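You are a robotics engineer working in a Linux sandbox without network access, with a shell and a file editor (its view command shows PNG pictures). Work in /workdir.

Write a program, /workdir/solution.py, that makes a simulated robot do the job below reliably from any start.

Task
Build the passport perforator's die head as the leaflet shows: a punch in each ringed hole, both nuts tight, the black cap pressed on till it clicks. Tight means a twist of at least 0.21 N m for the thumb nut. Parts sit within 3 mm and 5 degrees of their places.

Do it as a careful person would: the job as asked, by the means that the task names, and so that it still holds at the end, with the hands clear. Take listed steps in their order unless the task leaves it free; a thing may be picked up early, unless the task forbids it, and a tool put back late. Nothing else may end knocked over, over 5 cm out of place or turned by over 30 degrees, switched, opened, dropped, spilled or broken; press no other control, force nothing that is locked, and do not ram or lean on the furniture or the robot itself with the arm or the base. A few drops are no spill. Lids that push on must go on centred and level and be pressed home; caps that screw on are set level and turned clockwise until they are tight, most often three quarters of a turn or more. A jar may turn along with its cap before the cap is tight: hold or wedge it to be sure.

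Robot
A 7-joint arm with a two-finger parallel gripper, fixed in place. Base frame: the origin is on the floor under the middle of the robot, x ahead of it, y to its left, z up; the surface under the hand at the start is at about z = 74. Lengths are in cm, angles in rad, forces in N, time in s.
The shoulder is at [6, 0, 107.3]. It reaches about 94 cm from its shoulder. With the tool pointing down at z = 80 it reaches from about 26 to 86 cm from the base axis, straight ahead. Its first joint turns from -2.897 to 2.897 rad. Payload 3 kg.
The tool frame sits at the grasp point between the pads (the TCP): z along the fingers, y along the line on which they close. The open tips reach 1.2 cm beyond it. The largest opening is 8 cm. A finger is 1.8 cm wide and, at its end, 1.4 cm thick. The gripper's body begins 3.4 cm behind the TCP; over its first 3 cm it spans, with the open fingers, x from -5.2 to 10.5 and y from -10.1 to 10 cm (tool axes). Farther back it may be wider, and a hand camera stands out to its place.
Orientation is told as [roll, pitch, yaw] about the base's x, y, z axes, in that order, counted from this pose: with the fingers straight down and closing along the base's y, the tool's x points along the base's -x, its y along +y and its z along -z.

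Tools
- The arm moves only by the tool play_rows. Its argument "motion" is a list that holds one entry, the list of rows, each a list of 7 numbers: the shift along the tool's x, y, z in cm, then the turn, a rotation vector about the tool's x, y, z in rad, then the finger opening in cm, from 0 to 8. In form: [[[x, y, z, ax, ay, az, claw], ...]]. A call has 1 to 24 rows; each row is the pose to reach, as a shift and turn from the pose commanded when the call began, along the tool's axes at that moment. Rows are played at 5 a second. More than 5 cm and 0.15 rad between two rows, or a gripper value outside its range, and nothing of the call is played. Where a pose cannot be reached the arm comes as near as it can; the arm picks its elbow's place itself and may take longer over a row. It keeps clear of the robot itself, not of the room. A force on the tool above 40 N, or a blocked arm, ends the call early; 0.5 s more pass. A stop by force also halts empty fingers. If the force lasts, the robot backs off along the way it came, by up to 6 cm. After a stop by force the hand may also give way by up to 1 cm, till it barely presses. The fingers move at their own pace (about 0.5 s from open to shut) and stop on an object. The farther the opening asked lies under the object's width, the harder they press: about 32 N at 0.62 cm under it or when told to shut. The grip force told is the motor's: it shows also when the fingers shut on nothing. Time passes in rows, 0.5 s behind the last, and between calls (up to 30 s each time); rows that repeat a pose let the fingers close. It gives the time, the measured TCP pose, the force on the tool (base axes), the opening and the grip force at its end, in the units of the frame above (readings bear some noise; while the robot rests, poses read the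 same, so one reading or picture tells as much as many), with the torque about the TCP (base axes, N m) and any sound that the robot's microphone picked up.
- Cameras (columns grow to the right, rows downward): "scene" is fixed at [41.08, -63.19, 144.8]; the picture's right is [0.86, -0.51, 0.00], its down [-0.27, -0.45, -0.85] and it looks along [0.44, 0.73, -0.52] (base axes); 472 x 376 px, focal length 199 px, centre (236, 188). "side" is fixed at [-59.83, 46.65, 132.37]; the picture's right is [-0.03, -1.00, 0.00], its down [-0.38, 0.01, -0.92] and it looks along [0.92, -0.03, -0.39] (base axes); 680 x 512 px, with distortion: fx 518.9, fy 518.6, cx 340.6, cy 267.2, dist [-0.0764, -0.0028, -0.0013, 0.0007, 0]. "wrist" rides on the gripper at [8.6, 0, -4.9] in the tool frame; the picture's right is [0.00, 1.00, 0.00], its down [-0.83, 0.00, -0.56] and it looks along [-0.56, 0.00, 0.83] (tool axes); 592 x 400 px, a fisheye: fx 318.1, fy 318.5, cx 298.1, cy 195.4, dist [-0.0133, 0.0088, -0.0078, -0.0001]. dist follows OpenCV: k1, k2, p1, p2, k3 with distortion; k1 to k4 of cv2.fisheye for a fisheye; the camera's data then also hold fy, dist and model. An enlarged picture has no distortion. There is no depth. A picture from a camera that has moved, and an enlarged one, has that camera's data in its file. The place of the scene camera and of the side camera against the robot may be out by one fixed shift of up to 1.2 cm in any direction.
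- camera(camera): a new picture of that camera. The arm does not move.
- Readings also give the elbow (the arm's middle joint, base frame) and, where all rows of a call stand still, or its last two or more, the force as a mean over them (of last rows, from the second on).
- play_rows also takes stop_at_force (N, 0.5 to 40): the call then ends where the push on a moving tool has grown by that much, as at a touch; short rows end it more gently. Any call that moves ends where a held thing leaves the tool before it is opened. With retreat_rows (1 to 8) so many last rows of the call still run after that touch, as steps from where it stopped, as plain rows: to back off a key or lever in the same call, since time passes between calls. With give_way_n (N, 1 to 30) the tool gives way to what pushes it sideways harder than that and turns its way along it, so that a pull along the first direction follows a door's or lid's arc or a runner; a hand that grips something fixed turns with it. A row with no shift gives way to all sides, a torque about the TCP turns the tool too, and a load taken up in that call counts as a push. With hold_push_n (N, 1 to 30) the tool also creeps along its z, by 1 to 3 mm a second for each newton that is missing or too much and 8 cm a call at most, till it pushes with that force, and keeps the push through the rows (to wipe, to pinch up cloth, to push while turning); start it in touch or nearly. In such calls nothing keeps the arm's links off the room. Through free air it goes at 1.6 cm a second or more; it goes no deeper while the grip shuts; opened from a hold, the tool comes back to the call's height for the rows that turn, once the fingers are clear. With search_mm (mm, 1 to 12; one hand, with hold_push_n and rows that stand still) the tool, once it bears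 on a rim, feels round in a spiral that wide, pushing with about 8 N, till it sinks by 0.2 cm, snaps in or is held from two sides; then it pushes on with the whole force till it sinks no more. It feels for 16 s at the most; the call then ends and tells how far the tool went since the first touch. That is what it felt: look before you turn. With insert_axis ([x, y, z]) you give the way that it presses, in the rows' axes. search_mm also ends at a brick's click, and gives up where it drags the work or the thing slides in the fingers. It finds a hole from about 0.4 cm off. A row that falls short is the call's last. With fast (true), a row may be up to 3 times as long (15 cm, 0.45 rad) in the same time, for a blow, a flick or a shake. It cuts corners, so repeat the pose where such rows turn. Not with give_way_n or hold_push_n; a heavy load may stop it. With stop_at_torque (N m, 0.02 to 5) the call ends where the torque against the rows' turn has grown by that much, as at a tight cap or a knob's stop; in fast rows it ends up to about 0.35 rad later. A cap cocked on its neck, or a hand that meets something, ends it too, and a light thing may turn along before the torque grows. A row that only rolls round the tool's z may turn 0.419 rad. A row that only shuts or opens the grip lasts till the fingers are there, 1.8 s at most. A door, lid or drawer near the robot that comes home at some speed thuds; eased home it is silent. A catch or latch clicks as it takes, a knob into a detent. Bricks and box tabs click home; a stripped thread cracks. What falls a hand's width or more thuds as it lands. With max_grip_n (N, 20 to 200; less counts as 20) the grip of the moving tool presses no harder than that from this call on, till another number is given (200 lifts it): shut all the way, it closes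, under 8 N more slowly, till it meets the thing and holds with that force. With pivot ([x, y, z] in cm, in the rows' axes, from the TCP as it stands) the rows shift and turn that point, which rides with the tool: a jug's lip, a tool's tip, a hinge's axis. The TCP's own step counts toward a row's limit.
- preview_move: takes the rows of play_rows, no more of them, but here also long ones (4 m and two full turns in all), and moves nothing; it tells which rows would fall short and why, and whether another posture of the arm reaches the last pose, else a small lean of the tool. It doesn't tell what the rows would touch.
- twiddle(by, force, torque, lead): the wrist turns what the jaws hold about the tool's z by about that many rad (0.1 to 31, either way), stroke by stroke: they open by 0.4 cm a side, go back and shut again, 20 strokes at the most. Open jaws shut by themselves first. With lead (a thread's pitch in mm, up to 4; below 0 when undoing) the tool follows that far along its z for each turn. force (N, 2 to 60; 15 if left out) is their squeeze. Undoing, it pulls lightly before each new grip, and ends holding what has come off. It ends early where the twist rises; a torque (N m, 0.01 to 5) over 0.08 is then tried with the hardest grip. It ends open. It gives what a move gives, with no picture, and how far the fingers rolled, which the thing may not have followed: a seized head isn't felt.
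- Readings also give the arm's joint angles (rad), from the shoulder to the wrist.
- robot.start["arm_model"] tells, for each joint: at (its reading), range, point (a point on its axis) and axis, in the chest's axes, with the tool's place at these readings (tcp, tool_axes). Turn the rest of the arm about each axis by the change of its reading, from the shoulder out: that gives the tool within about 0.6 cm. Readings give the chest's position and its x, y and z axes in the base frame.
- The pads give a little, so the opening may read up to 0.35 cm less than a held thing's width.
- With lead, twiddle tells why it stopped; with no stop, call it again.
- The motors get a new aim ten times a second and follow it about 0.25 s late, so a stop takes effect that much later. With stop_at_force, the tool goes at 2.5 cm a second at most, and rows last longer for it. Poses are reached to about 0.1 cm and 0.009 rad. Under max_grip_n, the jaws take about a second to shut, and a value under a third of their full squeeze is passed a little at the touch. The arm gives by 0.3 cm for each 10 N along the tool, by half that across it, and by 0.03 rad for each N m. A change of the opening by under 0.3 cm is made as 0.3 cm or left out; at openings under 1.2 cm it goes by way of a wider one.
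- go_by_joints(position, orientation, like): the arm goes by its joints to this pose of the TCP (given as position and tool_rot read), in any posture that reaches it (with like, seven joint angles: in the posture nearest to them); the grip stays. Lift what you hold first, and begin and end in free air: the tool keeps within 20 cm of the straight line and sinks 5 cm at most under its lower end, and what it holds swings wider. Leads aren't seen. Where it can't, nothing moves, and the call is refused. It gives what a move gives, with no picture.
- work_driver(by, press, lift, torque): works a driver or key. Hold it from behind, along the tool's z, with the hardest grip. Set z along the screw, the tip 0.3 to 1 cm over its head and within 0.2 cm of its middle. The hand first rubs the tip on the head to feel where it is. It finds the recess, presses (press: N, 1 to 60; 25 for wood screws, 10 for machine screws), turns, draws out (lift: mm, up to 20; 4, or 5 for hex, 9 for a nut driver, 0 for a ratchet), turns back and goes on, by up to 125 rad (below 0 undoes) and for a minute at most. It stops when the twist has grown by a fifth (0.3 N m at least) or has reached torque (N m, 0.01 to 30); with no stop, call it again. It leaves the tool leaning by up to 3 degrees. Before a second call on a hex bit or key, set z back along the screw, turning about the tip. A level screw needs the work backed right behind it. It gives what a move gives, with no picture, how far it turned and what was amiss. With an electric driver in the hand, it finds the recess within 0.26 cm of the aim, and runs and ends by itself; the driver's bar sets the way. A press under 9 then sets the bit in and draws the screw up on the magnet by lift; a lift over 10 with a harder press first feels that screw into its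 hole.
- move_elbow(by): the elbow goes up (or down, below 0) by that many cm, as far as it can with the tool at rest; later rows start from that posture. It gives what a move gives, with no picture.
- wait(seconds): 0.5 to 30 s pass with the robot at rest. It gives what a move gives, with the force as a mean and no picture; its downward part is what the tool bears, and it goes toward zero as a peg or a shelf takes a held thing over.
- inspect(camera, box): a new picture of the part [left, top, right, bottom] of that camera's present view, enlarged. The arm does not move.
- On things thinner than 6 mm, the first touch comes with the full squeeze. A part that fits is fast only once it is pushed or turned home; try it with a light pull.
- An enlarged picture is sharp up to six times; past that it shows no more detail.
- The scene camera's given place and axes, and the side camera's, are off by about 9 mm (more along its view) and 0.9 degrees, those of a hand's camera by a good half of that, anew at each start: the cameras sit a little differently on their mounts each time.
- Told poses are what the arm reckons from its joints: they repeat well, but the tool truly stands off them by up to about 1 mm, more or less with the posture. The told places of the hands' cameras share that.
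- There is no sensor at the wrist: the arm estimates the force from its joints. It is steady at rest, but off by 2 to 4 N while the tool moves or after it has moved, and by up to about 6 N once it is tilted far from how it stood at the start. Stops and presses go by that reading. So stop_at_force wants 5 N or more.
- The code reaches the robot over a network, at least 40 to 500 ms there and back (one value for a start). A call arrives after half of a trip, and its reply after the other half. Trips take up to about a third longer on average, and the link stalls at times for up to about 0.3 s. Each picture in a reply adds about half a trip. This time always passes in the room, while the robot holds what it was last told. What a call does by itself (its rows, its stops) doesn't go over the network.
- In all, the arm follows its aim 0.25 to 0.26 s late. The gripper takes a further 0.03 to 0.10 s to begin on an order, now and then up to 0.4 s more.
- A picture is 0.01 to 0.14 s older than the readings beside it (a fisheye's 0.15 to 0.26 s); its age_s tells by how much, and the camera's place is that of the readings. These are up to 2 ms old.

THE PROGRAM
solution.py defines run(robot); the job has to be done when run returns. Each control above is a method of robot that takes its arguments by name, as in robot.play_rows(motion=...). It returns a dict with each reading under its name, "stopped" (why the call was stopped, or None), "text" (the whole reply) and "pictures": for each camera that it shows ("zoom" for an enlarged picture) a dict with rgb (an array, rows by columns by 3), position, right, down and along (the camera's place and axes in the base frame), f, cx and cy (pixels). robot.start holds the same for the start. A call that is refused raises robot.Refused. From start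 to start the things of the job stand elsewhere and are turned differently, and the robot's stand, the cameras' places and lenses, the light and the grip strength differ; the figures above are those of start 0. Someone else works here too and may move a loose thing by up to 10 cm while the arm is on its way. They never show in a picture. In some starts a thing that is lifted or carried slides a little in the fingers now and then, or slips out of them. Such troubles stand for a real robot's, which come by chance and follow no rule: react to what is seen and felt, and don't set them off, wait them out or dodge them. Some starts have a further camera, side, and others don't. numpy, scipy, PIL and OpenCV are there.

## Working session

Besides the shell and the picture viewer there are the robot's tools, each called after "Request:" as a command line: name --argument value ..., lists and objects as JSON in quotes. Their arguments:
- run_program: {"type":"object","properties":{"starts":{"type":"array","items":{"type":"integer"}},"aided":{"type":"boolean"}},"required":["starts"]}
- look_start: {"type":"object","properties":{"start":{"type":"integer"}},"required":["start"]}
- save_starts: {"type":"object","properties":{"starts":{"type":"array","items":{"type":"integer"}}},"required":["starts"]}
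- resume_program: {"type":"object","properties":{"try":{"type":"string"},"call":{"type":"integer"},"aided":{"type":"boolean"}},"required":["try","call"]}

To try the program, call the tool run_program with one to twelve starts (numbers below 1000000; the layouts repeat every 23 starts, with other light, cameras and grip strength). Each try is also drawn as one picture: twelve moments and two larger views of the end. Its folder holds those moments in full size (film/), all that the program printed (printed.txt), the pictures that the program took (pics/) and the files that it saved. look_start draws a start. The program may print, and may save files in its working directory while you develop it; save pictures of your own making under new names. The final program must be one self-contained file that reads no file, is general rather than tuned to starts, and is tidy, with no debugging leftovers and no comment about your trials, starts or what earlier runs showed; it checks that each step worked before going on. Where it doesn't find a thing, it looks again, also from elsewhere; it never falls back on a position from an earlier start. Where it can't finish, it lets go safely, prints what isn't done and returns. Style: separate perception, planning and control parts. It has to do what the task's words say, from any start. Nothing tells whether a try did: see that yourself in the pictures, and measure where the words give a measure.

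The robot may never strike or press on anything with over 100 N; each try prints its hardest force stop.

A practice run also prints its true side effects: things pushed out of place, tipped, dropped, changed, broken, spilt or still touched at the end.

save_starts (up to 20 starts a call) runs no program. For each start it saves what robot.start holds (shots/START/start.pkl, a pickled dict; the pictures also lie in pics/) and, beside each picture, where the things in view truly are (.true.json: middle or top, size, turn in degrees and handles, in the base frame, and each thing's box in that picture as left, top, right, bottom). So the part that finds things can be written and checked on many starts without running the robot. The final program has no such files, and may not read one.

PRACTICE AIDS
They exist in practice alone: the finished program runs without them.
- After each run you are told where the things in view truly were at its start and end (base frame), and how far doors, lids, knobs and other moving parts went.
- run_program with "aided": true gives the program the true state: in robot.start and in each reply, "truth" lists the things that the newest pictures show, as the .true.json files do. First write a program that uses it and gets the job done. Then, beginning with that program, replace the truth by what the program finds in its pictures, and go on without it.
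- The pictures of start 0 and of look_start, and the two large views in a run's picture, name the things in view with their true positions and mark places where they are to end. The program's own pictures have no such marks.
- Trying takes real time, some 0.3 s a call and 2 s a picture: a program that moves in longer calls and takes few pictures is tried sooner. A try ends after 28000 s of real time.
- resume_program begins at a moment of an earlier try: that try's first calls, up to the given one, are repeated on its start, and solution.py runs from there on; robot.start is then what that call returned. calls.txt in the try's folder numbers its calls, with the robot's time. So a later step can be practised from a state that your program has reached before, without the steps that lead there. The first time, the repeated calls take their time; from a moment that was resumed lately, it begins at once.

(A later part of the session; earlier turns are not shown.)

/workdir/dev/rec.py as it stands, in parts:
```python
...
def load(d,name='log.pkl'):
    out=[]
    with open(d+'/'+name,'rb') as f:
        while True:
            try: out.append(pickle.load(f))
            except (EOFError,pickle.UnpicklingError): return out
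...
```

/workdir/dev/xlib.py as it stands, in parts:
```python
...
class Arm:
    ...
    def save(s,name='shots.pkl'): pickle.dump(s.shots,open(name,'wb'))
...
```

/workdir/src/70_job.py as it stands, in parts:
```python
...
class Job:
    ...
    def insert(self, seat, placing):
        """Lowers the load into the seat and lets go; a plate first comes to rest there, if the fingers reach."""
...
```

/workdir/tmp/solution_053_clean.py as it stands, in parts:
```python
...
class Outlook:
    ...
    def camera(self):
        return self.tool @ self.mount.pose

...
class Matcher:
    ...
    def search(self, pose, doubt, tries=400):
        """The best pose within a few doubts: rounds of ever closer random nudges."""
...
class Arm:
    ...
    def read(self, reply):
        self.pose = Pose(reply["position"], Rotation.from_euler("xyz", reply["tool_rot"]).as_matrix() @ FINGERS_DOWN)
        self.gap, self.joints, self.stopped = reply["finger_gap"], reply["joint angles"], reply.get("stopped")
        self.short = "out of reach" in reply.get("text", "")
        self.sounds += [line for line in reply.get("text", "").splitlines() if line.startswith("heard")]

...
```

Request:
run_program --starts '[115,116,117,118,119,120,121,122,123,124]' --aided false

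```text
start 115: the program ran to its end; ended at 1067 s after 482 calls; force stops 0; side effects: none; picture: runs/053_start115/film.png
truly, at the start (base frame, cm): die shoe middle [41.6, 42.2, 78.5], turned 136.0 degrees; die plate middle [33.6, 30.8, 74.3], turned -66.0 degrees; punch holder middle [18.3, 58.4, 75.5], turned 86.0 degrees; backing plate middle [25.2, 81.6, 75.9], turned -8.0 degrees; die punch middle [65.2, 18.6, 75.9], turned 161.0 degrees; die punch middle [49.4, 53.2, 75.9], turned -46.0 degrees; die punch middle [58.1, 48.2, 75.9], turned 131.0 degrees; die punch middle [69.1, 17.6, 75.9], turned 11.0 degrees; die punch middle [49.4, 25.3, 75.9], turned 96.0 degrees; die punch middle [46.3, 19.0, 75.9], turned 146.0 degrees; die punch middle [82.4, 34.1, 75.9], turned 5.0 degrees; die punch middle [57.0, 42.2, 75.9], turned -122.0 degrees; urethane spring middle [28.5, 50.4, 75.2], turned -178.0 degrees; urethane spring middle [53.9, 36.6, 75.2], turned 28.0 degrees; thumb nut middle [80.7, 28.9, 74.7], turned -3.0 degrees; thumb nut middle [59.2, 23.8, 74.7], turned 130.0 degrees
truly, at the end (base frame, cm): die shoe middle [41.5, 42.2, 78.5], turned 136.0 degrees; die plate middle [41.6, 42.2, 76.1], turned -44.0 degrees; punch holder middle [41.6, 42.1, 79.4], turned -44.0 degrees; backing plate middle [41.6, 42.2, 81.7], turned 136.0 degrees; die punch middle [43.1, 40.7, 79.0], turned -158.0 degrees; die punch middle [40.1, 43.5, 79.0], turned -149.0 degrees; die punch middle [39.8, 46.4, 79.0], turned -73.0 degrees; die punch middle [42.8, 43.4, 79.0], turned -90.0 degrees; die punch middle [43.3, 37.9, 79.0], turned 126.0 degrees; die punch middle [45.9, 40.5, 79.0], turned 109.0 degrees; die punch middle [37.3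, 43.8, 79.0], turned -71.0 degrees; die punch middle [40.3, 40.9, 79.0], turned -150.0 degrees; urethane spring middle [36.5, 47.0, 77.6], turned 177.0 degrees; urethane spring middle [46.6, 37.3, 77.6], turned 15.0 degrees; thumb nut middle [46.5, 37.3, 82.2], turned -123.0 degrees; thumb nut middle [36.5, 47.1, 82.2], turned -120.0 degrees
The die head is built.

start 116: the program ran to its end; ended at 957 s after 442 calls; force stops 0; side effects: none; picture: runs/053_start116/film.png
truly, at the start (base frame, cm): die shoe middle [24.6, 44.4, 78.5], turned -178.0 degrees; die plate middle [7.5, 53.9, 75.1], turned 43.0 degrees; punch holder middle [12.6, 71.2, 75.9], turned -45.0 degrees; backing plate middle [3.2, 70.7, 76.2], turned 136.0 degrees; die punch middle [64.2, 34.8, 75.9], turned -35.0 degrees; die punch middle [60.1, 31.1, 75.9], turned -77.0 degrees; die punch middle [70.5, 42.0, 75.9], turned 98.0 degrees; die punch middle [74.3, 50.4, 75.9], turned -2.0 degrees; die punch middle [33.7, 24.0, 75.9], turned 152.0 degrees; die punch middle [41.2, 36.5, 75.9], turned 130.0 degrees; die punch middle [46.5, 36.1, 75.9], turned -36.0 degrees; die punch middle [33.4, 64.6, 75.9], turned -78.0 degrees; urethane spring middle [42.5, 14.6, 75.2], turned 150.0 degrees; urethane spring middle [34.6, 56.4, 75.2], turned 178.0 degrees; thumb nut middle [48.1, 26.1, 74.7], turned 154.0 degrees; thumb nut middle [62.5, 24.0, 74.7], turned 9.0 degrees
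truly, at the end (base frame, cm): die shoe middle [24.6, 44.3, 78.5], turned -177.0 degrees; die plate middle [24.6, 44.3, 76.1], turned 3.0 degrees; punch holder middle [24.5, 44.3, 79.4], turned 3.0 degrees; backing plate middle [24.5, 44.3, 81.7], turned -177.0 degrees; die punch middle [26.6, 44.4, 79.0], turned 95.0 degrees; urethane spring middle [31.5, 44.6, 77.6], turned -163.0 degrees; urethane spring middle [17.5, 44.0, 77.6], turned -169.0 degrees; thumb nut middle [31.6, 44.6, 82.2], turned -179.0 degrees; thumb nut middle [17.6, 44.0, 82.2], turned -23.0 degrees; strike cap middle [24.5, 44.3, 82.4], turned -174.0 degrees; punch block middle [53.0, 38.9, 75.2], turned -45.0 degrees; die plate rest middle [12.6, 71.2, 74.7], turned -45.0 degrees; leaflet middle [47.4, 74.5, 87.3], turned -45.0 degrees
The die head is built.

start 117: the program ran to its end; ended at 820 s after 438 calls; force stops 0; side effects: none; picture: runs/053_start117/film.png
truly, at the start (base frame, cm): die shoe middle [49.7, 37.4, 78.5], turned -148.0 degrees; die plate middle [20.8, 47.3, 75.1], turned 93.0 degrees; punch holder middle [28.5, 57.5, 75.9], turned -37.0 degrees; backing plate middle [33.7, 64.6, 76.2], turned -37.0 degrees; die punch middle [75.8, 7.2, 75.9], turned -135.0 degrees; die punch middle [49.2, 53.8, 75.9], turned -109.0 degrees; die punch middle [41.3, 43.8, 75.9], turned -17.0 degrees; die punch middle [40.1, 21.2, 75.9], turned -47.0 degrees; die punch middle [78.4, 10.1, 75.9], turned 118.0 degrees; die punch middle [68.9, 33.6, 75.9], turned 27.0 degrees; die punch middle [52.8, 26.2, 75.9], turned -167.0 degrees; die punch middle [61.4, 21.6, 75.9], turned -57.0 degrees; urethane spring middle [58.2, 18.6, 75.2], turned 159.0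 degrees; urethane spring middle [52.2, 14.0, 75.2], turned 127.0 degrees; thumb nut middle [58.5, 32.7, 74.7], turned 180.0 degrees; thumb nut middle [65.4, 14.9, 74.7], turned 119.0 degrees
truly, at the end (base frame, cm): die shoe middle [49.7, 37.4, 78.5], turned -147.0 degrees; die plate middle [49.7, 37.4, 76.1], turned 33.0 degrees; punch holder middle [49.7, 37.4, 79.4], turned -146.0 degrees; backing plate middle [49.6, 37.4, 81.7], turned 33.0 degrees; die punch middle [48.0, 36.3, 79.0], turned -118.0 degrees; die punch middle [50.8, 35.9, 79.0], turned -102.0 degrees; die punch middle [51.5, 38.6, 79.0], turned -96.0 degrees; die punch middle [52.3, 41.2, 79.0], turned -29.0 degrees; die punch middle [45.3, 36.6, 79.0], turned 9.0 degrees; die punch middle [54.2, 38.2, 79.0], turned -139.0 degrees; die punch middle [48.7, 38.9, 79.0], turned -81.0 degrees; urethane spring middle [43.9, 33.6, 77.6], turned -173.0 degrees; urethane spring middle [55.5, 41.2, 77.6], turned 148.0 degrees; thumb nut middle [43.8, 33.6, 82.2], turned 120.0 degrees; thumb nut middle [55.5, 41.2, 82.2], turned 166.0 degrees; strike cap middle [49.6, 37.4, 82.4], turned 63.0 degrees
The die head is built.

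start 118: the program ran to its end; ended at 1199 s after 585 calls; force stops 0; side effects: none; picture: runs/053_start118/film.png
truly, at the start (base frame, cm): die shoe middle [39.7, 35.7, 78.5], turned -116.0 degrees; die plate middle [20.0, 58.4, 75.6], turned -32.0 degrees; punch holder middle [34.4, 48.5, 74.5], turned 56.0 degrees; backing plate middle [27.4, 77.7, 76.2], turned -10.0 degrees; die punch middle [59.4, 45.1, 75.9], turned -123.0 degrees; die punch middle [73.0, 21.9, 75.9], turned 26.0 degrees; die punch middle [68.8, 18.0, 75.9], turned -40.0 degrees; die punch middle [51.3, 32.6, 75.9], turned -120.0 degrees; die punch middle [67.8, 39.9, 75.9], turned -148.0 degrees; die punch middle [58.1, 21.6, 75.9], turned -96.0 degrees; die punch middle [49.9, 28.0, 75.9], turned -129.0 degrees; urethane spring middle [44.5, 56.9, 75.2], turned -161.0 degrees; urethane spring middle [60.7, 13.2, 75.2], turned 138.0 degrees; thumb nut middle [50.4, 22.1, 74.7], turned 147.0 degrees; thumb nut middle [54.6, 43.8, 74.7], turned -95.0 degrees; strike cap middle [80.2, 16.9, 74.9], turned -85.0 degrees
truly, at the end (base frame, cm): die shoe middle [39.2, 36.2, 78.5], turned -118.0 degrees; die plate middle [39.2, 36.3, 76.1], turned -118.0 degrees; punch holder middle [39.2, 36.3, 79.4], turned 61.0 degrees; backing plate middle [39.1, 36.2, 81.7], turned -118.0 degrees; die punch middle [35.6, 33.5, 79.0], turned -59.0 degrees; urethane spring middle [35.8, 30.1, 77.6], turned 176.0 degrees; thumb nut middle [42.5, 42.4, 82.2], turned -158.0 degrees; thumb nut middle [35.9, 30.1, 82.2], turned -129.0 degrees; strike cap middle [39.1, 36.2, 82.4], turned -53.0 degrees; punch block middle [67.2, 31.8, 75.2], turned -45.0 degrees; leaflet middle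 [63.5, 63.8, 87.3], turned -45.0 degrees; die plate rest middle [25.3, 70.2, 74.7], turned -37.0 degrees
The die head is built.

start 119: the program ran to its end; ended at 1100 s after 499 calls; force stops 1, the hardest at 40 N; side effects: none; picture: runs/053_start119/film.png
truly, at the start (base frame, cm): die shoe middle [46.4, 43.6, 78.5], turned 132.0 degrees; die plate middle [37.4, 31.6, 74.3], turned -94.0 degrees; punch holder middle [25.0, 58.4, 75.9], turned -69.0 degrees; backing plate middle [34.8, 66.5, 76.2], turned -49.0 degrees; die punch middle [28.9, 39.8, 75.9], turned -110.0 degrees; die punch middle [82.9, 18.5, 75.9], turned -69.0 degrees; die punch middle [81.6, 25.4, 75.9], turned -25.0 degrees; die punch middle [47.2, 63.5, 75.9], turned 113.0 degrees; die punch middle [71.0, 20.3, 75.9], turned -31.0 degrees; die punch middle [55.5, 28.5, 75.9], turned 171.0 degrees; die punch middle [62.4, 46.0, 75.9], turned -141.0 degrees; die punch middle [74.0, 23.7, 75.9], turned -95.0 degrees; urethane spring middle [52.8, 52.1, 75.2], turned 154.0 degrees; urethane spring middle [54.3, 48.1, 75.2], turned -136.0 degrees; thumb nut middle [56.1, 22.3, 74.7], turned 130.0 degrees; thumb nut middle [53.0, 11.0, 74.7], turned 82.0 degrees
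truly, at the end (base frame, cm): die shoe middle [46.3, 43.4, 78.5], turned 131.0 degrees; die plate middle [46.3, 43.5, 76.1], turned -49.0 degrees; punch holder middle [46.3, 43.5, 79.4], turned -49.0 degrees; backing plate middle [46.3, 43.5, 81.7], turned -49.0 degrees; die punch middle [42.2, 45.5, 79.0], turned -110.0 degrees; die punch middle [47.8, 39.1, 79.0], turned -51.0 degrees; die punch middle [50.5, 41.5, 79.0], turned 159.0 degrees; die punch middle [47.7, 42.0, 79.0], turned -6.0 degrees; die punch middle [44.9, 45.1, 79.0], turned -22.0 degrees; die punch middle [44.9, 47.8, 79.0], turned 105.0 degrees; die punch middle [47.6, 44.7, 79.0], turned 104.0 degrees; die punch middle [45.0, 42.3, 79.0], turned -41.0 degrees; urethane spring middle [51.0, 38.3, 77.6], turned 151.0 degrees; urethane spring middle [41.7, 48.6, 77.6], turned -116.0 degrees; thumb nut middle [50.9, 38.2, 82.2], turned 13.0 degrees; thumb nut middle [41.7, 48.7, 82.2], turned 114.0 degrees
The die head is built.

start 120: the program ran to its end; ended at 873 s after 437 calls; force stops 0; side effects: none; picture: runs/053_start120/film.png
truly, at the start (base frame, cm): die shoe middle [57.0, 34.5, 78.5], turned -39.0 degrees; die plate middle [27.0, 37.7, 74.3], turned -54.0 degrees; punch holder middle [43.3, 75.6, 74.5], turned 25.0 degrees; backing plate middle [53.5, 55.2, 75.8], turned -44.0 degrees; die punch middle [65.3, 25.3, 75.9], turned -45.0 degrees; die punch middle [43.7, 36.0, 75.9], turned 123.0 degrees; die punch middle [69.1, 34.2, 75.9], turned -99.0 degrees; die punch middle [73.8, -1.9, 75.9], turned -34.0 degrees; die punch middle [53.3, 15.5, 75.9], turned 147.0 degrees; die punch middle [58.9, 19.0, 75.9], turned 171.0 degrees; die punch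 middle [65.1, 39.8, 75.9], turned 37.0 degrees; die punch middle [49.8, 24.3, 75.9], turned 128.0 degrees; urethane spring middle [55.3, 9.4, 75.2], turned 76.0 degrees; urethane spring middle [83.5, 27.1, 75.2], turned -58.0 degrees; thumb nut middle [65.3, 15.4, 74.7], turned -135.0 degrees; thumb nut middle [75.9, 9.3, 74.7], turned 81.0 degrees
truly, at the end (base frame, cm): die shoe middle [56.9, 34.4, 78.5], turned -40.0 degrees; die plate middle [56.9, 34.4, 76.1], turned -40.0 degrees; punch holder middle [56.9, 34.4, 79.4], turned -39.0 degrees; backing plate middle [56.9, 34.5, 81.7], turned -40.0 degrees; die punch middle [55.8, 33.0, 79.0], turned 17.0 degrees; die punch middle [58.6, 33.1, 79.0], turned 132.0 degrees; die punch middle [52.5, 35.7, 79.0], turned -107.0 degrees; die punch middle [55.3, 35.8, 79.0], turned -59.0 degrees; die punch middle [61.3, 33.2, 79.0], turned -50.0 degrees; die punch middle [58.1, 35.8, 79.0], turned 5.0 degrees; die punch middle [54.9, 38.5, 79.0], turned 48.0 degrees; die punch middle [59.0, 30.4, 79.0], turned 13.0 degrees; urethane spring middle [51.5, 38.9, 77.6], turned 118.0 degrees; urethane spring middle [62.3, 29.9, 77.6], turned -44.0 degrees; thumb nut middle [51.5, 38.9, 82.3], turned -61.0 degrees; thumb nut middle [62.3, 30.0, 82.2], turned 19.0 degrees
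The die head is built.

start 121: the program ran to its end; ended at 951 s after 464 calls; force stops 0; side effects: none; picture: runs/053_start121/film.png
truly, at the start (base frame, cm): die shoe middle [38.9, 50.0, 78.5], turned 94.0 degrees; die plate middle [10.7, 62.9, 75.0], turned 101.0 degrees; punch holder middle [21.7, 69.8, 75.9], turned -42.0 degrees; backing plate middle [35.8, 79.4, 75.6], turned 57.0 degrees; die punch middle [59.2, 45.9, 75.9], turned -76.0 degrees; die punch middle [58.4, 7.0, 75.9], turned 160.0 degrees; die punch middle [47.2, 35.6, 75.9], turned -51.0 degrees; die punch middle [54.8, 15.3, 75.9], turned 32.0 degrees; die punch middle [71.5, 16.1, 75.9], turned 135.0 degrees; die punch middle [55.1, 27.3, 75.9], turned -71.0 degrees; die punch middle [55.9, 43.8, 75.9], turned -135.0 degrees; die punch middle [55.2, 51.8, 75.9], turned 25.0 degrees; urethane spring middle [38.1, 33.3, 75.2], turned 175.0 degrees; urethane spring middle [78.7, 40.6, 75.2], turned -172.0 degrees; thumb nut middle [61.0, 24.6, 74.7], turned 30.0 degrees; thumb nut middle [62.4, 14.3, 74.7], turned 48.0 degrees
truly, at the end (base frame, cm): die shoe middle [38.9, 50.0, 78.5], turned 95.0 degrees; die plate middle [38.9, 50.0, 76.1], turned -85.0 degrees; punch holder middle [38.9, 50.1, 79.4], turned 95.0 degrees; backing plate middle [39.0, 50.1, 81.7], turned -85.0 degrees; die punch middle [40.3, 54.4, 79.0], turned 86.0 degrees; die punch middle [37.5, 45.8, 79.0], turned 160.0 degrees; die punch middle [39.1, 48.0, 79.0], turned -110.0 degrees; die punch middle [41.0, 46.0, 79.0], turned 87.0 degrees; die punch middle [38.7, 52.2, 79.0], turned -37.0 degrees; die punch middle [40.7, 50.2, 79.0], turned -124.0 degrees; die punch middle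 [37.1, 49.9, 79.0], turned -19.0 degrees; die punch middle [36.7, 54.1, 79.0], turned -22.0 degrees; urethane spring middle [38.3, 57.0, 77.6], turned 172.0 degrees; urethane spring middle [39.5, 43.0, 77.6], turned -89.0 degrees; thumb nut middle [39.5, 43.1, 82.2], turned -93.0 degrees; thumb nut middle [38.3, 57.0, 82.2], turned 99.0 degrees
The die head is built.

start 122: the program ran to its end; ended at 1006 s after 524 calls; force stops 0; side effects: none; picture: runs/053_start122/film.png
truly, at the start (base frame, cm): die shoe middle [47.9, 28.8, 78.5], turned 65.0 degrees; die plate middle [24.4, 46.7, 75.6], turned 107.0 degrees; punch holder middle [31.8, 56.8, 75.9], turned -72.0 degrees; backing plate middle [40.5, 54.5, 76.2], turned -72.0 degrees; die punch middle [81.8, 16.0, 75.9], turned 100.0 degrees; die punch middle [53.0, 46.5, 75.9], turned 36.0 degrees; die punch middle [75.6, -2.0, 75.9], turned 98.0 degrees; die punch middle [57.8, 51.0, 75.9], turned -77.0 degrees; die punch middle [50.4, 18.0, 75.9], turned 77.0 degrees; die punch middle [60.2, 34.4, 75.9], turned 153.0 degrees; die punch middle [90.9, 18.7, 75.9], turned 136.0 degrees; die punch middle [64.4, 35.3, 75.9], turned 177.0 degrees; urethane spring middle [64.0, 3.8, 75.2], turned -155.0 degrees; urethane spring middle [57.4, 21.2, 75.2], turned -114.0 degrees; thumb nut middle [56.8, 10.7, 74.7], turned 12.0 degrees; thumb nut middle [83.0, 0.8, 74.7], turned 100.0 degrees
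truly, at the end (base frame, cm): die shoe middle [47.8, 28.7, 78.5], turned 64.0 degrees; die plate middle [47.9, 28.7, 76.1], turned 64.0 degrees; punch holder middle [47.9, 28.7, 79.4], turned -115.0 degrees; backing plate middle [47.9, 28.6, 81.7], turned -116.0 degrees; thumb nut middle [50.9, 35.0, 82.2], turned 44.0 degrees; thumb nut middle [44.8, 22.4, 82.2], turned -18.0 degrees; strike cap middle [47.9, 28.6, 82.4], turned -88.0 degrees; punch block middle [74.2, 24.7, 75.2], turned -45.0 degrees; leaflet middle [72.7, 56.2, 87.3], turned -44.0 degrees; die plate rest middle [31.8, 56.8, 74.7], turned -72.0 degrees
The die head is built.

start 123: the program ran to its end; ended at 880 s after 447 calls; force stops 0; side effects: none; picture: runs/053_start123/film.png
truly, at the start (base frame, cm): die shoe middle [43.3, 38.9, 78.5], turned 132.0 degrees; die plate middle [19.6, 45.2, 75.2], turned 87.0 degrees; punch holder middle [28.6, 59.3, 75.9], turned -56.0 degrees; backing plate middle [31.6, 71.3, 76.1], turned -42.0 degrees; die punch middle [88.8, 26.2, 75.9], turned 168.0 degrees; die punch middle [57.4, 36.2, 75.9], turned -27.0 degrees; die punch middle [58.8, 26.2, 75.9], turned 43.0 degrees; die punch middle [57.0, 41.2, 75.9], turned 91.0 degrees; die punch middle [68.8, 3.5, 75.9], turned 148.0 degrees; die punch middle [45.9, 26.1, 75.9], turned 159.0 degrees; die punch middle [45.1, 16.9, 75.9], turned 86.0 degrees; die punch middle [59.8, 29.7, 75.9], turned -52.0 degrees; urethane spring middle [50.7, 49.6, 75.2], turned 43.0 degrees; urethane spring middle [55.6, 8.9, 75.2], turned -158.0 degrees; thumb nut middle [33.6, 33.7, 74.7], turned -38.0 degrees; thumb nut middle [51.6, 25.6, 74.7], turned -173.0 degrees
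truly, at the end (base frame, cm): die shoe middle [43.4, 38.9, 78.5], turned 131.0 degrees; die plate middle [43.3, 38.9, 76.1], turned -49.0 degrees; punch holder middle [43.3, 38.9, 79.4], turned -48.0 degrees; backing plate middle [43.4, 38.9, 81.7], turned -49.0 degrees; die punch middle [47.5, 37.0, 79.0], turned -57.0 degrees; die punch middle [44.8, 37.4, 79.0], turned 32.0 degrees; die punch middle [42.0, 40.5, 79.0], turned -58.0 degrees; die punch middle [44.8, 34.7, 79.0], turned 157.0 degrees; die punch middle [44.7, 40.1, 79.0], turned 134.0 degrees; die punch middle [41.9, 43.3, 79.0], turned -5.0 degrees; die punch middle [39.3, 40.9, 79.0], turned -63.0 degrees; die punch middle [42.0, 37.7, 79.0], turned -57.0 degrees; urethane spring middle [48.0, 33.6, 77.6], turned 42.0 degrees; urethane spring middle [38.7, 44.1, 77.6], turned -117.0 degrees; thumb nut middle [38.7, 44.2, 82.2], turned -29.0 degrees; thumb nut middle [48.0, 33.6, 82.2], turned 56.0 degrees
The die head is built.

start 124: the program ran to its end; ended at 985 s after 471 calls; force stops 0; side effects: none; picture: runs/053_start124/film.png
truly, at the start (base frame, cm): die shoe middle [52.6, 59.0, 78.5], turned -45.0 degrees; die plate middle [29.7, 81.7, 75.3], turned 126.0 degrees; punch holder middle [41.4, 54.1, 74.5], turned 129.0 degrees; backing plate middle [19.9, 63.3, 74.8], turned 135.0 degrees; die punch middle [34.4, 45.3, 75.9], turned 167.0 degrees; die punch middle [44.9, 33.4, 75.9], turned -180.0 degrees; die punch middle [62.9, 49.8, 75.9], turned -179.0 degrees; die punch middle [48.1, 35.5, 75.9], turned -176.0 degrees; die punch middle [60.0, 18.7, 75.9], turned -117.0 degrees; die punch middle [77.7, 24.8, 75.9], turned 121.0 degrees; die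 punch middle [56.2, 24.8, 75.9], turned 125.0 degrees; die punch middle [52.7, 31.6, 75.9], turned 38.0 degrees; urethane spring middle [73.8, 49.0, 75.2], turned -163.0 degrees; urethane spring middle [56.6, 35.8, 75.2], turned 6.0 degrees; thumb nut middle [60.7, 42.6, 74.7], turned -155.0 degrees; thumb nut middle [82.5, 26.0, 74.7], turned 153.0 degrees
truly, at the end (base frame, cm): die shoe middle [52.6, 58.9, 78.5], turned -45.0 degrees; die plate middle [52.6, 59.0, 76.1], turned 134.0 degrees; punch holder middle [52.6, 59.0, 79.4], turned 135.0 degrees; backing plate middle [52.6, 59.0, 81.7], turned 134.0 degrees; thumb nut middle [47.7, 63.9, 82.2], turned -151.0 degrees; thumb nut middle [57.5, 53.9, 82.2], turned 161.0 degrees; strike cap middle [52.6, 59.0, 82.6], turned -121.0 degrees; leaflet middle [74.3, 67.8, 87.3], turned -44.0 degrees; die plate rest middle [33.6, 71.8, 74.7], turned -45.0 degrees; punch block middle [74.2, 38.9, 75.2], turned -45.0 degrees
The die head is built.
```

```bash
cd /workdir; cmp solution.py tmp/solution_053_clean.py && echo same; tail -22 runs/053_start124/calls.txt | cut -c1-330; echo; for s in 115 116 117 118 119 120 121 122 123 124; do echo "$s: $(grep -c -i 'heard\|click' runs/053_start$s/calls.txt)"; done; ls runs/053_start124 runs/053_start124/film; export OMP_NUM_THREADS=1; timeout 200 python dev/before_plate.py 053
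```

```text
same
450 952.1 s play_rows
451 954.7 s play_rows
452 956.1 s play_rows
453 959.4 s play_rows
454 959.6 s camera
455 960.1 s inspect
456 962.0 s play_rows
457 963.2 s play_rows
458 964.4 s play_rows
459 965.6 s play_rows
460 966.9 s play_rows
461 969.3 s play_rows
462 970.3 s play_rows
463 971.7 s play_rows
464 972.0 s camera
465 974.2 s play_rows
466 975.4 s play_rows
467 980.0 s play_rows
468 981.3 s play_rows
469 982.5 s play_rows
470 983.5 s play_rows
471 985.1 s play_rows

115: 0
116: 0
117: 0
118: 0
119: 0
120: 0
121: 0
122: 0
123: 0
124: 0
runs/053_start124:
calls.txt
film
film.png
pics
printed.txt
solution.py

runs/053_start124/film:
00_0s.png
01_23s.png
02_95s.png
03_126s.png
04_186s.png
05_239s.png
06_337s.png
07_419s.png
08_577s.png
09_714s.png
10_930s.png
11_985s.png
```

View /workdir/runs/053_start124/film.png

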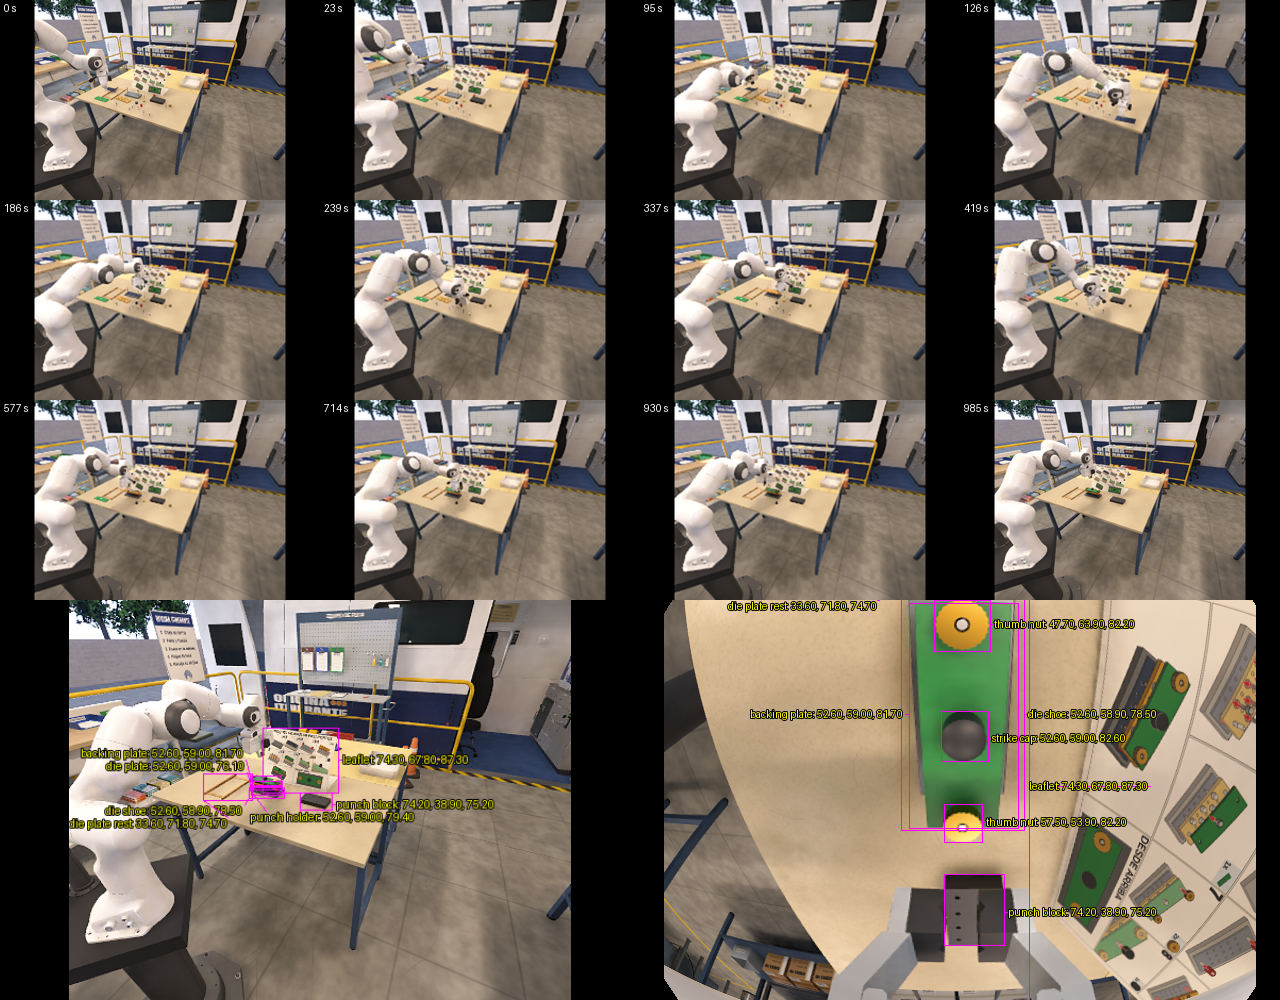

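```bash
cd /workdir && cat > tmp/c9.py <<'EOF'
import sys,glob,re; sys.path.insert(0,'/workdir/dev')
import rec, numpy as np
from collections import Counter
snd=Counter()
for run in sorted(glob.glob('/workdir/runs/0*')):
    try: tr=open(run+'/trace.txt').read().splitlines()
    except Exception: continue
    P=[int(l.split()[0]) for l in tr if '> press_cap' in l]
    if not P: continue
    try: L=rec.load(run)
    except Exception: continue
    n=P[0]; out=[]
    for k,(name,kw,r,t) in enumerate(L):
        for line in r.get('text','').splitlines():
            if line.startswith('heard'): snd[re.sub(r'[\d.]+','#',line)[:70]]+=1
        if k>n and 'stop_at_force' in kw:
            m=re.search(r'stopped in row (\d+)',r.get('stopped') or '')
            out.append('F%d z%.2f f%.0f row%s/%d %s'%(kw['stop_at_force'],r['position'][2],r['ft_force'][2],m and m[1],len(kw['motion'][0]),[l[:60] for l in r['text'].splitlines() if l.startswith('heard')]))
    caps=[(k-n,x['centre'][2]) for k,(_,_,r,_) in enumerate(L) if k>=n for x in (r.get('truth') or []) if x['name']=='strike cap']
    print(run[-12:],out,caps[:1],caps[-1:])
print(snd)
EOF
export OMP_NUM_THREADS=1; timeout 500 python tmp/c9.py > tmp/o1.txt 2>&1; wc -l tmp/o1.txt; tail -32 tmp/o1.txt | cut -c1-250
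```

```text
70 tmp/o1.txt
/041_start67 ["F20 z84.63 f-1 row15/22 ['heard: snap']"] [] []
/041_start68 ['F20 z84.70 f3 row18/22 []', "F28 z84.59 f4 row20/21 ['heard: snap']"] [] []
/043_start70 ['F20 z84.75 f0 row14/22 []', "F28 z84.63 f-1 row16/21 ['heard: snap']"] [] []
/043_start71 ["F20 z84.61 f4 row14/22 ['heard: snap']"] [] []
/043_start72 ['F20 z84.72 f3 row13/22 []', "F28 z84.61 f0 row18/22 ['heard: snap']"] [] []
/043_start73 ["F20 z84.55 f2 row16/22 ['heard: snap']"] [] []
/043_start74 ["F20 z84.62 f1 row15/22 ['heard: snap']"] [] []
/043_start75 ['F20 z84.69 f1 row16/22 []', 'F28 z84.72 f5 row18/22 []', 'F36 z84.71 f4 row21/21 []', 'F20 z84.71 f2 row15/22 []', 'F28 z84.70 f2 row20/22 []', 'F36 z84.69 f2 row22/22 []', 'F20 z84.69 f2 row18/22 []', 'F28 z84.71 f2 row20/22 []', 'F36
/043_start76 ['F20 z84.74 f1 row13/22 []', "F28 z84.63 f3 row17/22 ['heard: snap']"] [] []
/043_start77 ['F20 z84.74 f-2 row14/22 []', "F28 z84.65 f-0 row18/22 ['heard: snap']"] [] []
/043_start78 ["F20 z84.78 f4 row18/22 ['heard: snap']"] [] []
/043_start79 ["F20 z84.64 f3 row13/22 ['heard: snap']"] [] []
/046_start80 ["F20 z84.57 f2 row16/22 ['heard: snap']"] [] []
/046_start81 ['F20 z84.76 f3 row14/22 []', "F28 z84.64 f4 row18/22 ['heard: snap']"] [] []
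/046_start82 ['F20 z84.71 f2 row14/22 []', "F28 z84.59 f3 row18/21 ['heard: snap']"] [] []
/046_start83 ["F20 z84.62 f1 row16/22 ['heard: snap']"] [] []
/046_start84 ["F20 z84.61 f-1 row16/22 ['heard: snap']"] [] []
/046_start85 ["F20 z84.62 f2 row14/22 ['heard: snap']"] [] []
/046_start86 ["F20 z84.59 f4 row16/22 ['heard: snap']"] [] []
/046_start88 ['F20 z84.73 f3 row15/22 []', "F28 z84.62 f5 row20/22 ['heard: snap']"] [] []
/046_start89 ['F20 z84.76 f2 row16/22 []', "F28 z84.65 f5 row19/22 ['heard: snap']"] [] []
/047_start82 ["F20 z84.58 f0 row17/22 ['heard: snap']"] [] []
/047_start87 ["F20 z84.60 f-0 row17/22 ['heard: snap']"] [] []
/047_start90 ["F20 z84.64 f2 row15/22 ['heard: snap']"] [] []
/047_start91 ["F20 z84.61 f2 row15/22 ['heard: snap']"] [] []
/047_start92 ['F20 z84.72 f1 row14/22 []', "F28 z84.61 f5 row17/22 ['heard: snap']"] [] []
/047_start93 ["F20 z84.62 f1 row14/22 ['heard: snap']"] [] []
/047_start94 ["F20 z84.65 f2 row15/22 ['heard: snap']"] [] []
/047_start95 ["F20 z84.69 f0 row13/22 ['heard: snap']"] [] []
/047_start96 ["F20 z84.65 f-1 row13/22 ['heard: snap']"] [] []
/047_start97 ["F20 z84.70 f3 row17/22 ['heard: snap']"] [] []
Counter({'heard: snap': 68, 'heard: thud': 9})
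```

View /workdir/tmp/a.png

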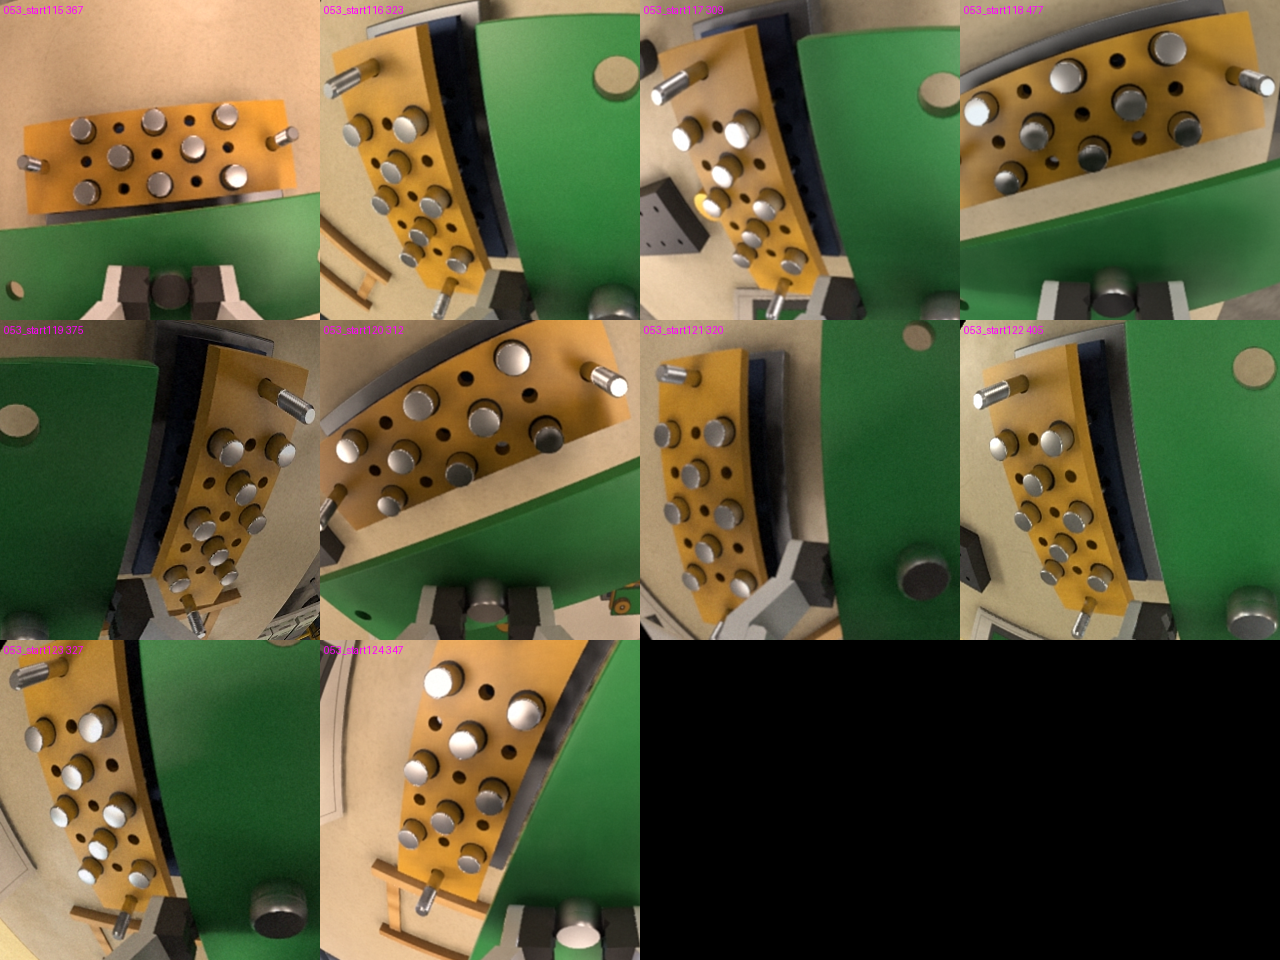

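```bash
cd /workdir; grep "043_start75" tmp/o1.txt | cut -c1-120; cat runs/043_start75/printed.txt | cut -c1-250; python - <<'EOF'
import sys,re; sys.path.insert(0,'/workdir/dev')
import rec
L=rec.load('/workdir/runs/043_start75')
print([(k,l) for k,(n,kw,r,t) in enumerate(L) for l in r.get('text','').splitlines() if l.startswith('heard')])
L=rec.load('/workdir/runs/043_start78')
for k,(n,kw,r,t) in enumerate(L):
    if 'heard' in r.get('text',''): print(k,r['text'][:700])
EOF
grep -n "> insert cap\|> press_cap\|> confirm cap\|fit cap" runs/043_start75/trace.txt | head -8 | cut -c1-160; grep -o "z84\.[0-9]* f-\?[0-9]* row[0-9/]* \['heard: snap'\]" tmp/o1.txt | cut -c2-6 | sort | uniq -c | tr '\n' ' '
python - <<'EOF'
from PIL import Image
ims=[Image.open('/workdir/runs/%s/film.png'%r).crop((640,600,1280,1000)) for r in ('043_start78','047_start97','047_start95','043_start75')]
W=Image.new('RGB',(1280,800))
for k,i in enumerate(ims): W.paste(i,(k%2*640,k//2*400))
W.save('/workdir/tmp/b.png')
EOF
```

```text
/043_start75 ['F20 z84.69 f1 row16/22 []', 'F28 z84.72 f5 row18/22 []', 'F36 z84.71 f4 row21/21 []', 'F20 z84.71 f2 row1
Stopped: the cap doesn't click. Not done: press the cap home (1x).
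calls 525 sim 1039 real 1718 cpu 123 drops 0 MB 208
[(272, 'heard: thud')]
51 time: 108.6
position: [74.29, 27.96, 89.04]
tool_rot: [0.252, -0.695, 1.665]
ft_force: [-0.5, -0.8, -0.9]
wrist_torque: [-0.01, -0.12, -0.11]
finger_gap: 0.0
finger_force: 28.5
joint angles: [0.333, 0.962, -0.185, 1.119, 0.867, 1.407, -1.848]
elbow: [35.37, 8.6, 118.7]
joints allow a turn about the tool's z of: [4.014, -1.92]
chest position: [0.02, -0.01, 107.29]
chest axes: [[1.0, -0.0001, 0.0], [0.0001, 1.0, 0.0], [0.0, 0.0, 1.0]]
heard: thud
stopped in row 23: the held thing left the tool; the commanded pose is now the measured one
442 time: 954.3
position: [52.54, 59.18, 84.78]
tool_rot: [0.002, -0.003, 0.344]
ft_force: [-3.0, -1.0, 4.3]
wrist_torque: [-0.04, -0.04, 0.1]
finger_gap: 0.0
finger_force: 29.7
joint angles: [0.824, 0.913, 0.117, 1.258, -0.112, 0.972, 0.613]
elbow: [25.71, 22.7, 120.12]
joints allow a turn about the tool's z of: [1.745, -4.538]
chest position: [0.01, -0.02, 107.29]
chest axes: [[1.0, 0.0, 0.0001], [0.0, 1.0, 0.0001], [-0.0001, -0.0001, 1.0]]
heard: snap
stopped in row 18: the force on the tool changed by as much as was asked; the commanded pose now lies on the row's line, as far along as the tool got
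546: 429  846.5     fit cap 0.86 d [-0.02  0.02  0.  ] [0. 0. 0.] err 
562: 437  860.4   > insert cap[0.  0.  0.7] drop 0.00 [38.91 49.98 81.61]/[ 0.   -0.    0.59]
567: 443  868.7   > confirm cap[0.  0.  0.7] cap@[38.88 50.01 81.67]
570: 444  868.7    fit cap 0.82 d [ 0.03  0.   -0.02] [-0.  0.  0.] err 
572: 444  868.7  > press_cap
581: 454  889.5  > press_cap
590: 464  910.7  > press_cap
599: 474  932.0  > press_cap
      1 84.54       1 84.55       2 84.56       1 84.57       2 84.58       4 84.59       4 84.60      11 84.61       7 84.62       4 84.63       7 84.64       7 84.65       2 84.66       3 84.68       1 84.69       1 84.70       4 84.73       3 84.74       1 84.78       1 84.80       1 84.82 
```

View /workdir/tmp/b.png

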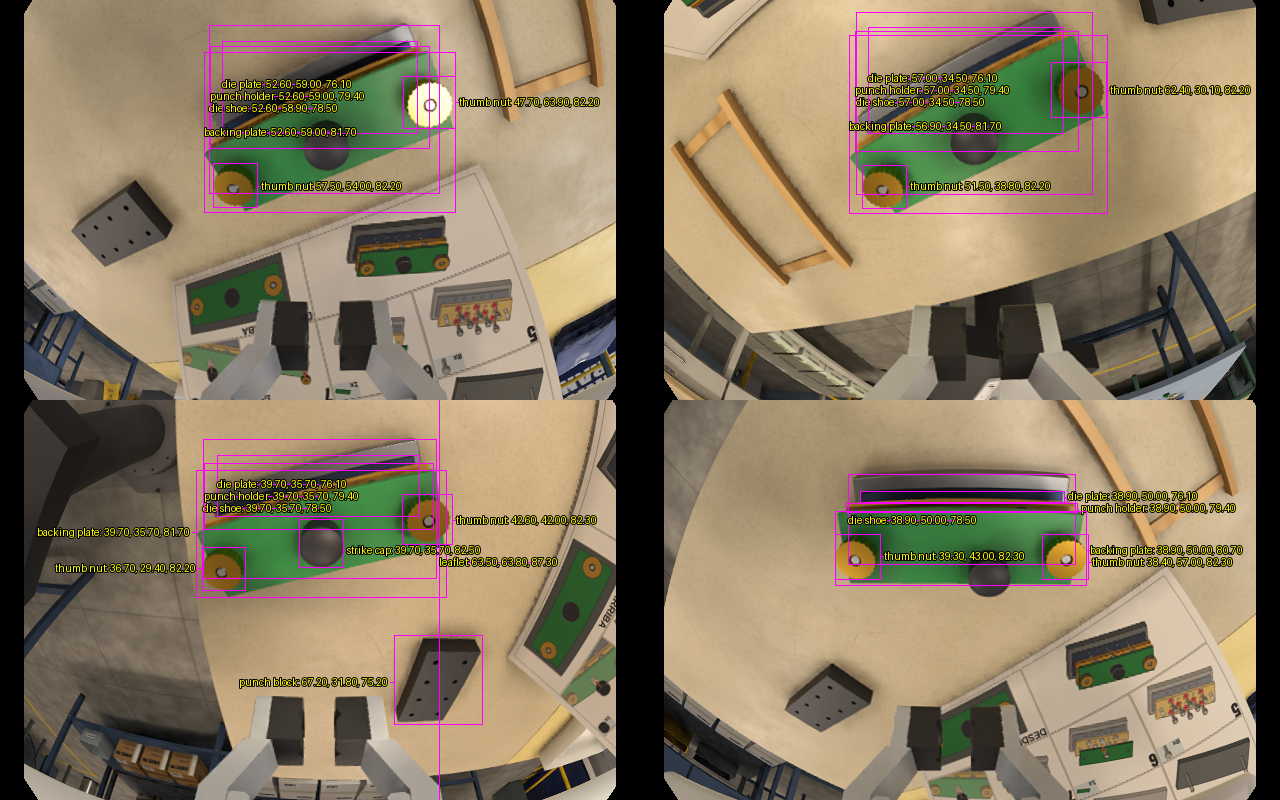

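```bash
cd /workdir
cat > solution.py <<'EOF'
def run(robot):
    def show(tag, r):
        print(tag, r["position"], r["finger_gap"], [l for l in r["text"].splitlines() if l.startswith(("heard", "stopped"))])

    def cap():
        print([(x["name"], x["centre"], x.get("tilt")) for name in ("wrist", "scene")
               for x in robot.camera(camera=name).get("truth") or [] if x["name"] in ("strike cap", "backing plate")])

    show("start", robot.start)
    cap()
    for force in (28, 36):
        here = robot.wait(seconds=0.5)["position"][2]
        show("over", robot.play_rows(motion=[[[0, 0, here - 85.3, 0, 0, 0, 0]] * 2]))
        show("press %d" % force, robot.play_rows(motion=[[[0, 0, 0.1 * k, 0, 0, 0, 0] for k in range(1, 23)]], stop_at_force=force))
        robot.play_rows(motion=[[[0, 0, -4, 0, 0, 0, 0]] * 2])
        cap()
EOF
```

```text
(no output)
```

Request:
resume_program --try "053_start124" --call 468 --aided true

```text
start 124: the program ran to its end; ended at 1002 s after 14 calls; force stops 0; side effects: none; picture: runs/054_start124/film.png
truly, at the start (base frame, cm): die shoe middle [52.6, 59.0, 78.5], turned -45.0 degrees; die plate middle [29.7, 81.7, 75.3], turned 126.0 degrees; punch holder middle [41.4, 54.1, 74.5], turned 129.0 degrees; backing plate middle [19.9, 63.3, 74.8], turned 135.0 degrees; die punch middle [34.4, 45.3, 75.9], turned 167.0 degrees; die punch middle [44.9, 33.4, 75.9], turned -180.0 degrees; die punch middle [62.9, 49.8, 75.9], turned -179.0 degrees; die punch middle [48.1, 35.5, 75.9], turned -176.0 degrees; die punch middle [60.0, 18.7, 75.9], turned -117.0 degrees; die punch middle [77.7, 24.8, 75.9], turned 121.0 degrees; die punch middle [56.2, 24.8, 75.9], turned 125.0 degrees;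 die punch middle [52.7, 31.6, 75.9], turned 38.0 degrees; urethane spring middle [73.8, 49.0, 75.2], turned -163.0 degrees; urethane spring middle [56.6, 35.8, 75.2], turned 6.0 degrees; thumb nut middle [60.7, 42.6, 74.7], turned -155.0 degrees; thumb nut middle [82.5, 26.0, 74.7], turned 153.0 degrees
truly, at the end (base frame, cm): die shoe middle [52.6, 58.9, 78.5], turned -45.0 degrees; die plate middle [52.6, 59.0, 76.1], turned 134.0 degrees; punch holder middle [52.6, 59.0, 79.4], turned 135.0 degrees; backing plate middle [52.6, 59.0, 81.7], turned 134.0 degrees; thumb nut middle [47.7, 63.9, 82.2], turned -151.0 degrees; strike cap middle [52.6, 59.0, 82.6], turned -122.0 degrees; leaflet middle [74.3, 67.8, 87.3], turned -44.0 degrees; die plate rest middle [33.6, 71.8, 74.7], turned -45.0 degrees; punch block middle [74.2, 38.9, 75.2], turned -45.0 degrees
start [52.48, 58.92, 88.54] 0.0 []
[('backing plate', [52.6, 59.0, 81.7], 0), ('strike cap', [52.6, 59.0, 82.6], 0), ('backing plate', [52.6, 59.0, 81.7], 0), ('strike cap', [52.6, 59.0, 82.6], 0)]
over [52.49, 58.96, 85.28] 0.0 []
press 28 [52.5, 58.94, 84.74] 0.0 ["stopped in row 22: the force on the tool changed by as much as was asked; the commanded pose now lies on the row's line, as far along as the tool got"]
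[('backing plate', [52.6, 59.0, 81.7], 0), ('strike cap', [52.6, 59.0, 82.6], 0), ('backing plate', [52.6, 59.0, 81.7], 0), ('strike cap', [52.6, 59.0, 82.6], 0)]
over [52.49, 58.92, 85.25] 0.0 []
press 36 [52.53, 58.95, 84.73] 0.0 []
[('backing plate', [52.6, 59.0, 81.7], 0), ('strike cap', [52.6, 59.0, 82.6], 0), ('backing plate', [52.6, 59.0, 81.7], 0), ('strike cap', [52.6, 59.0, 82.6], 0)]
```

```bash
cd /workdir && cp solution.py tmp/probe_cap.py && cp tmp/solution_053_clean.py solution.py
```

```text
(no output)
```

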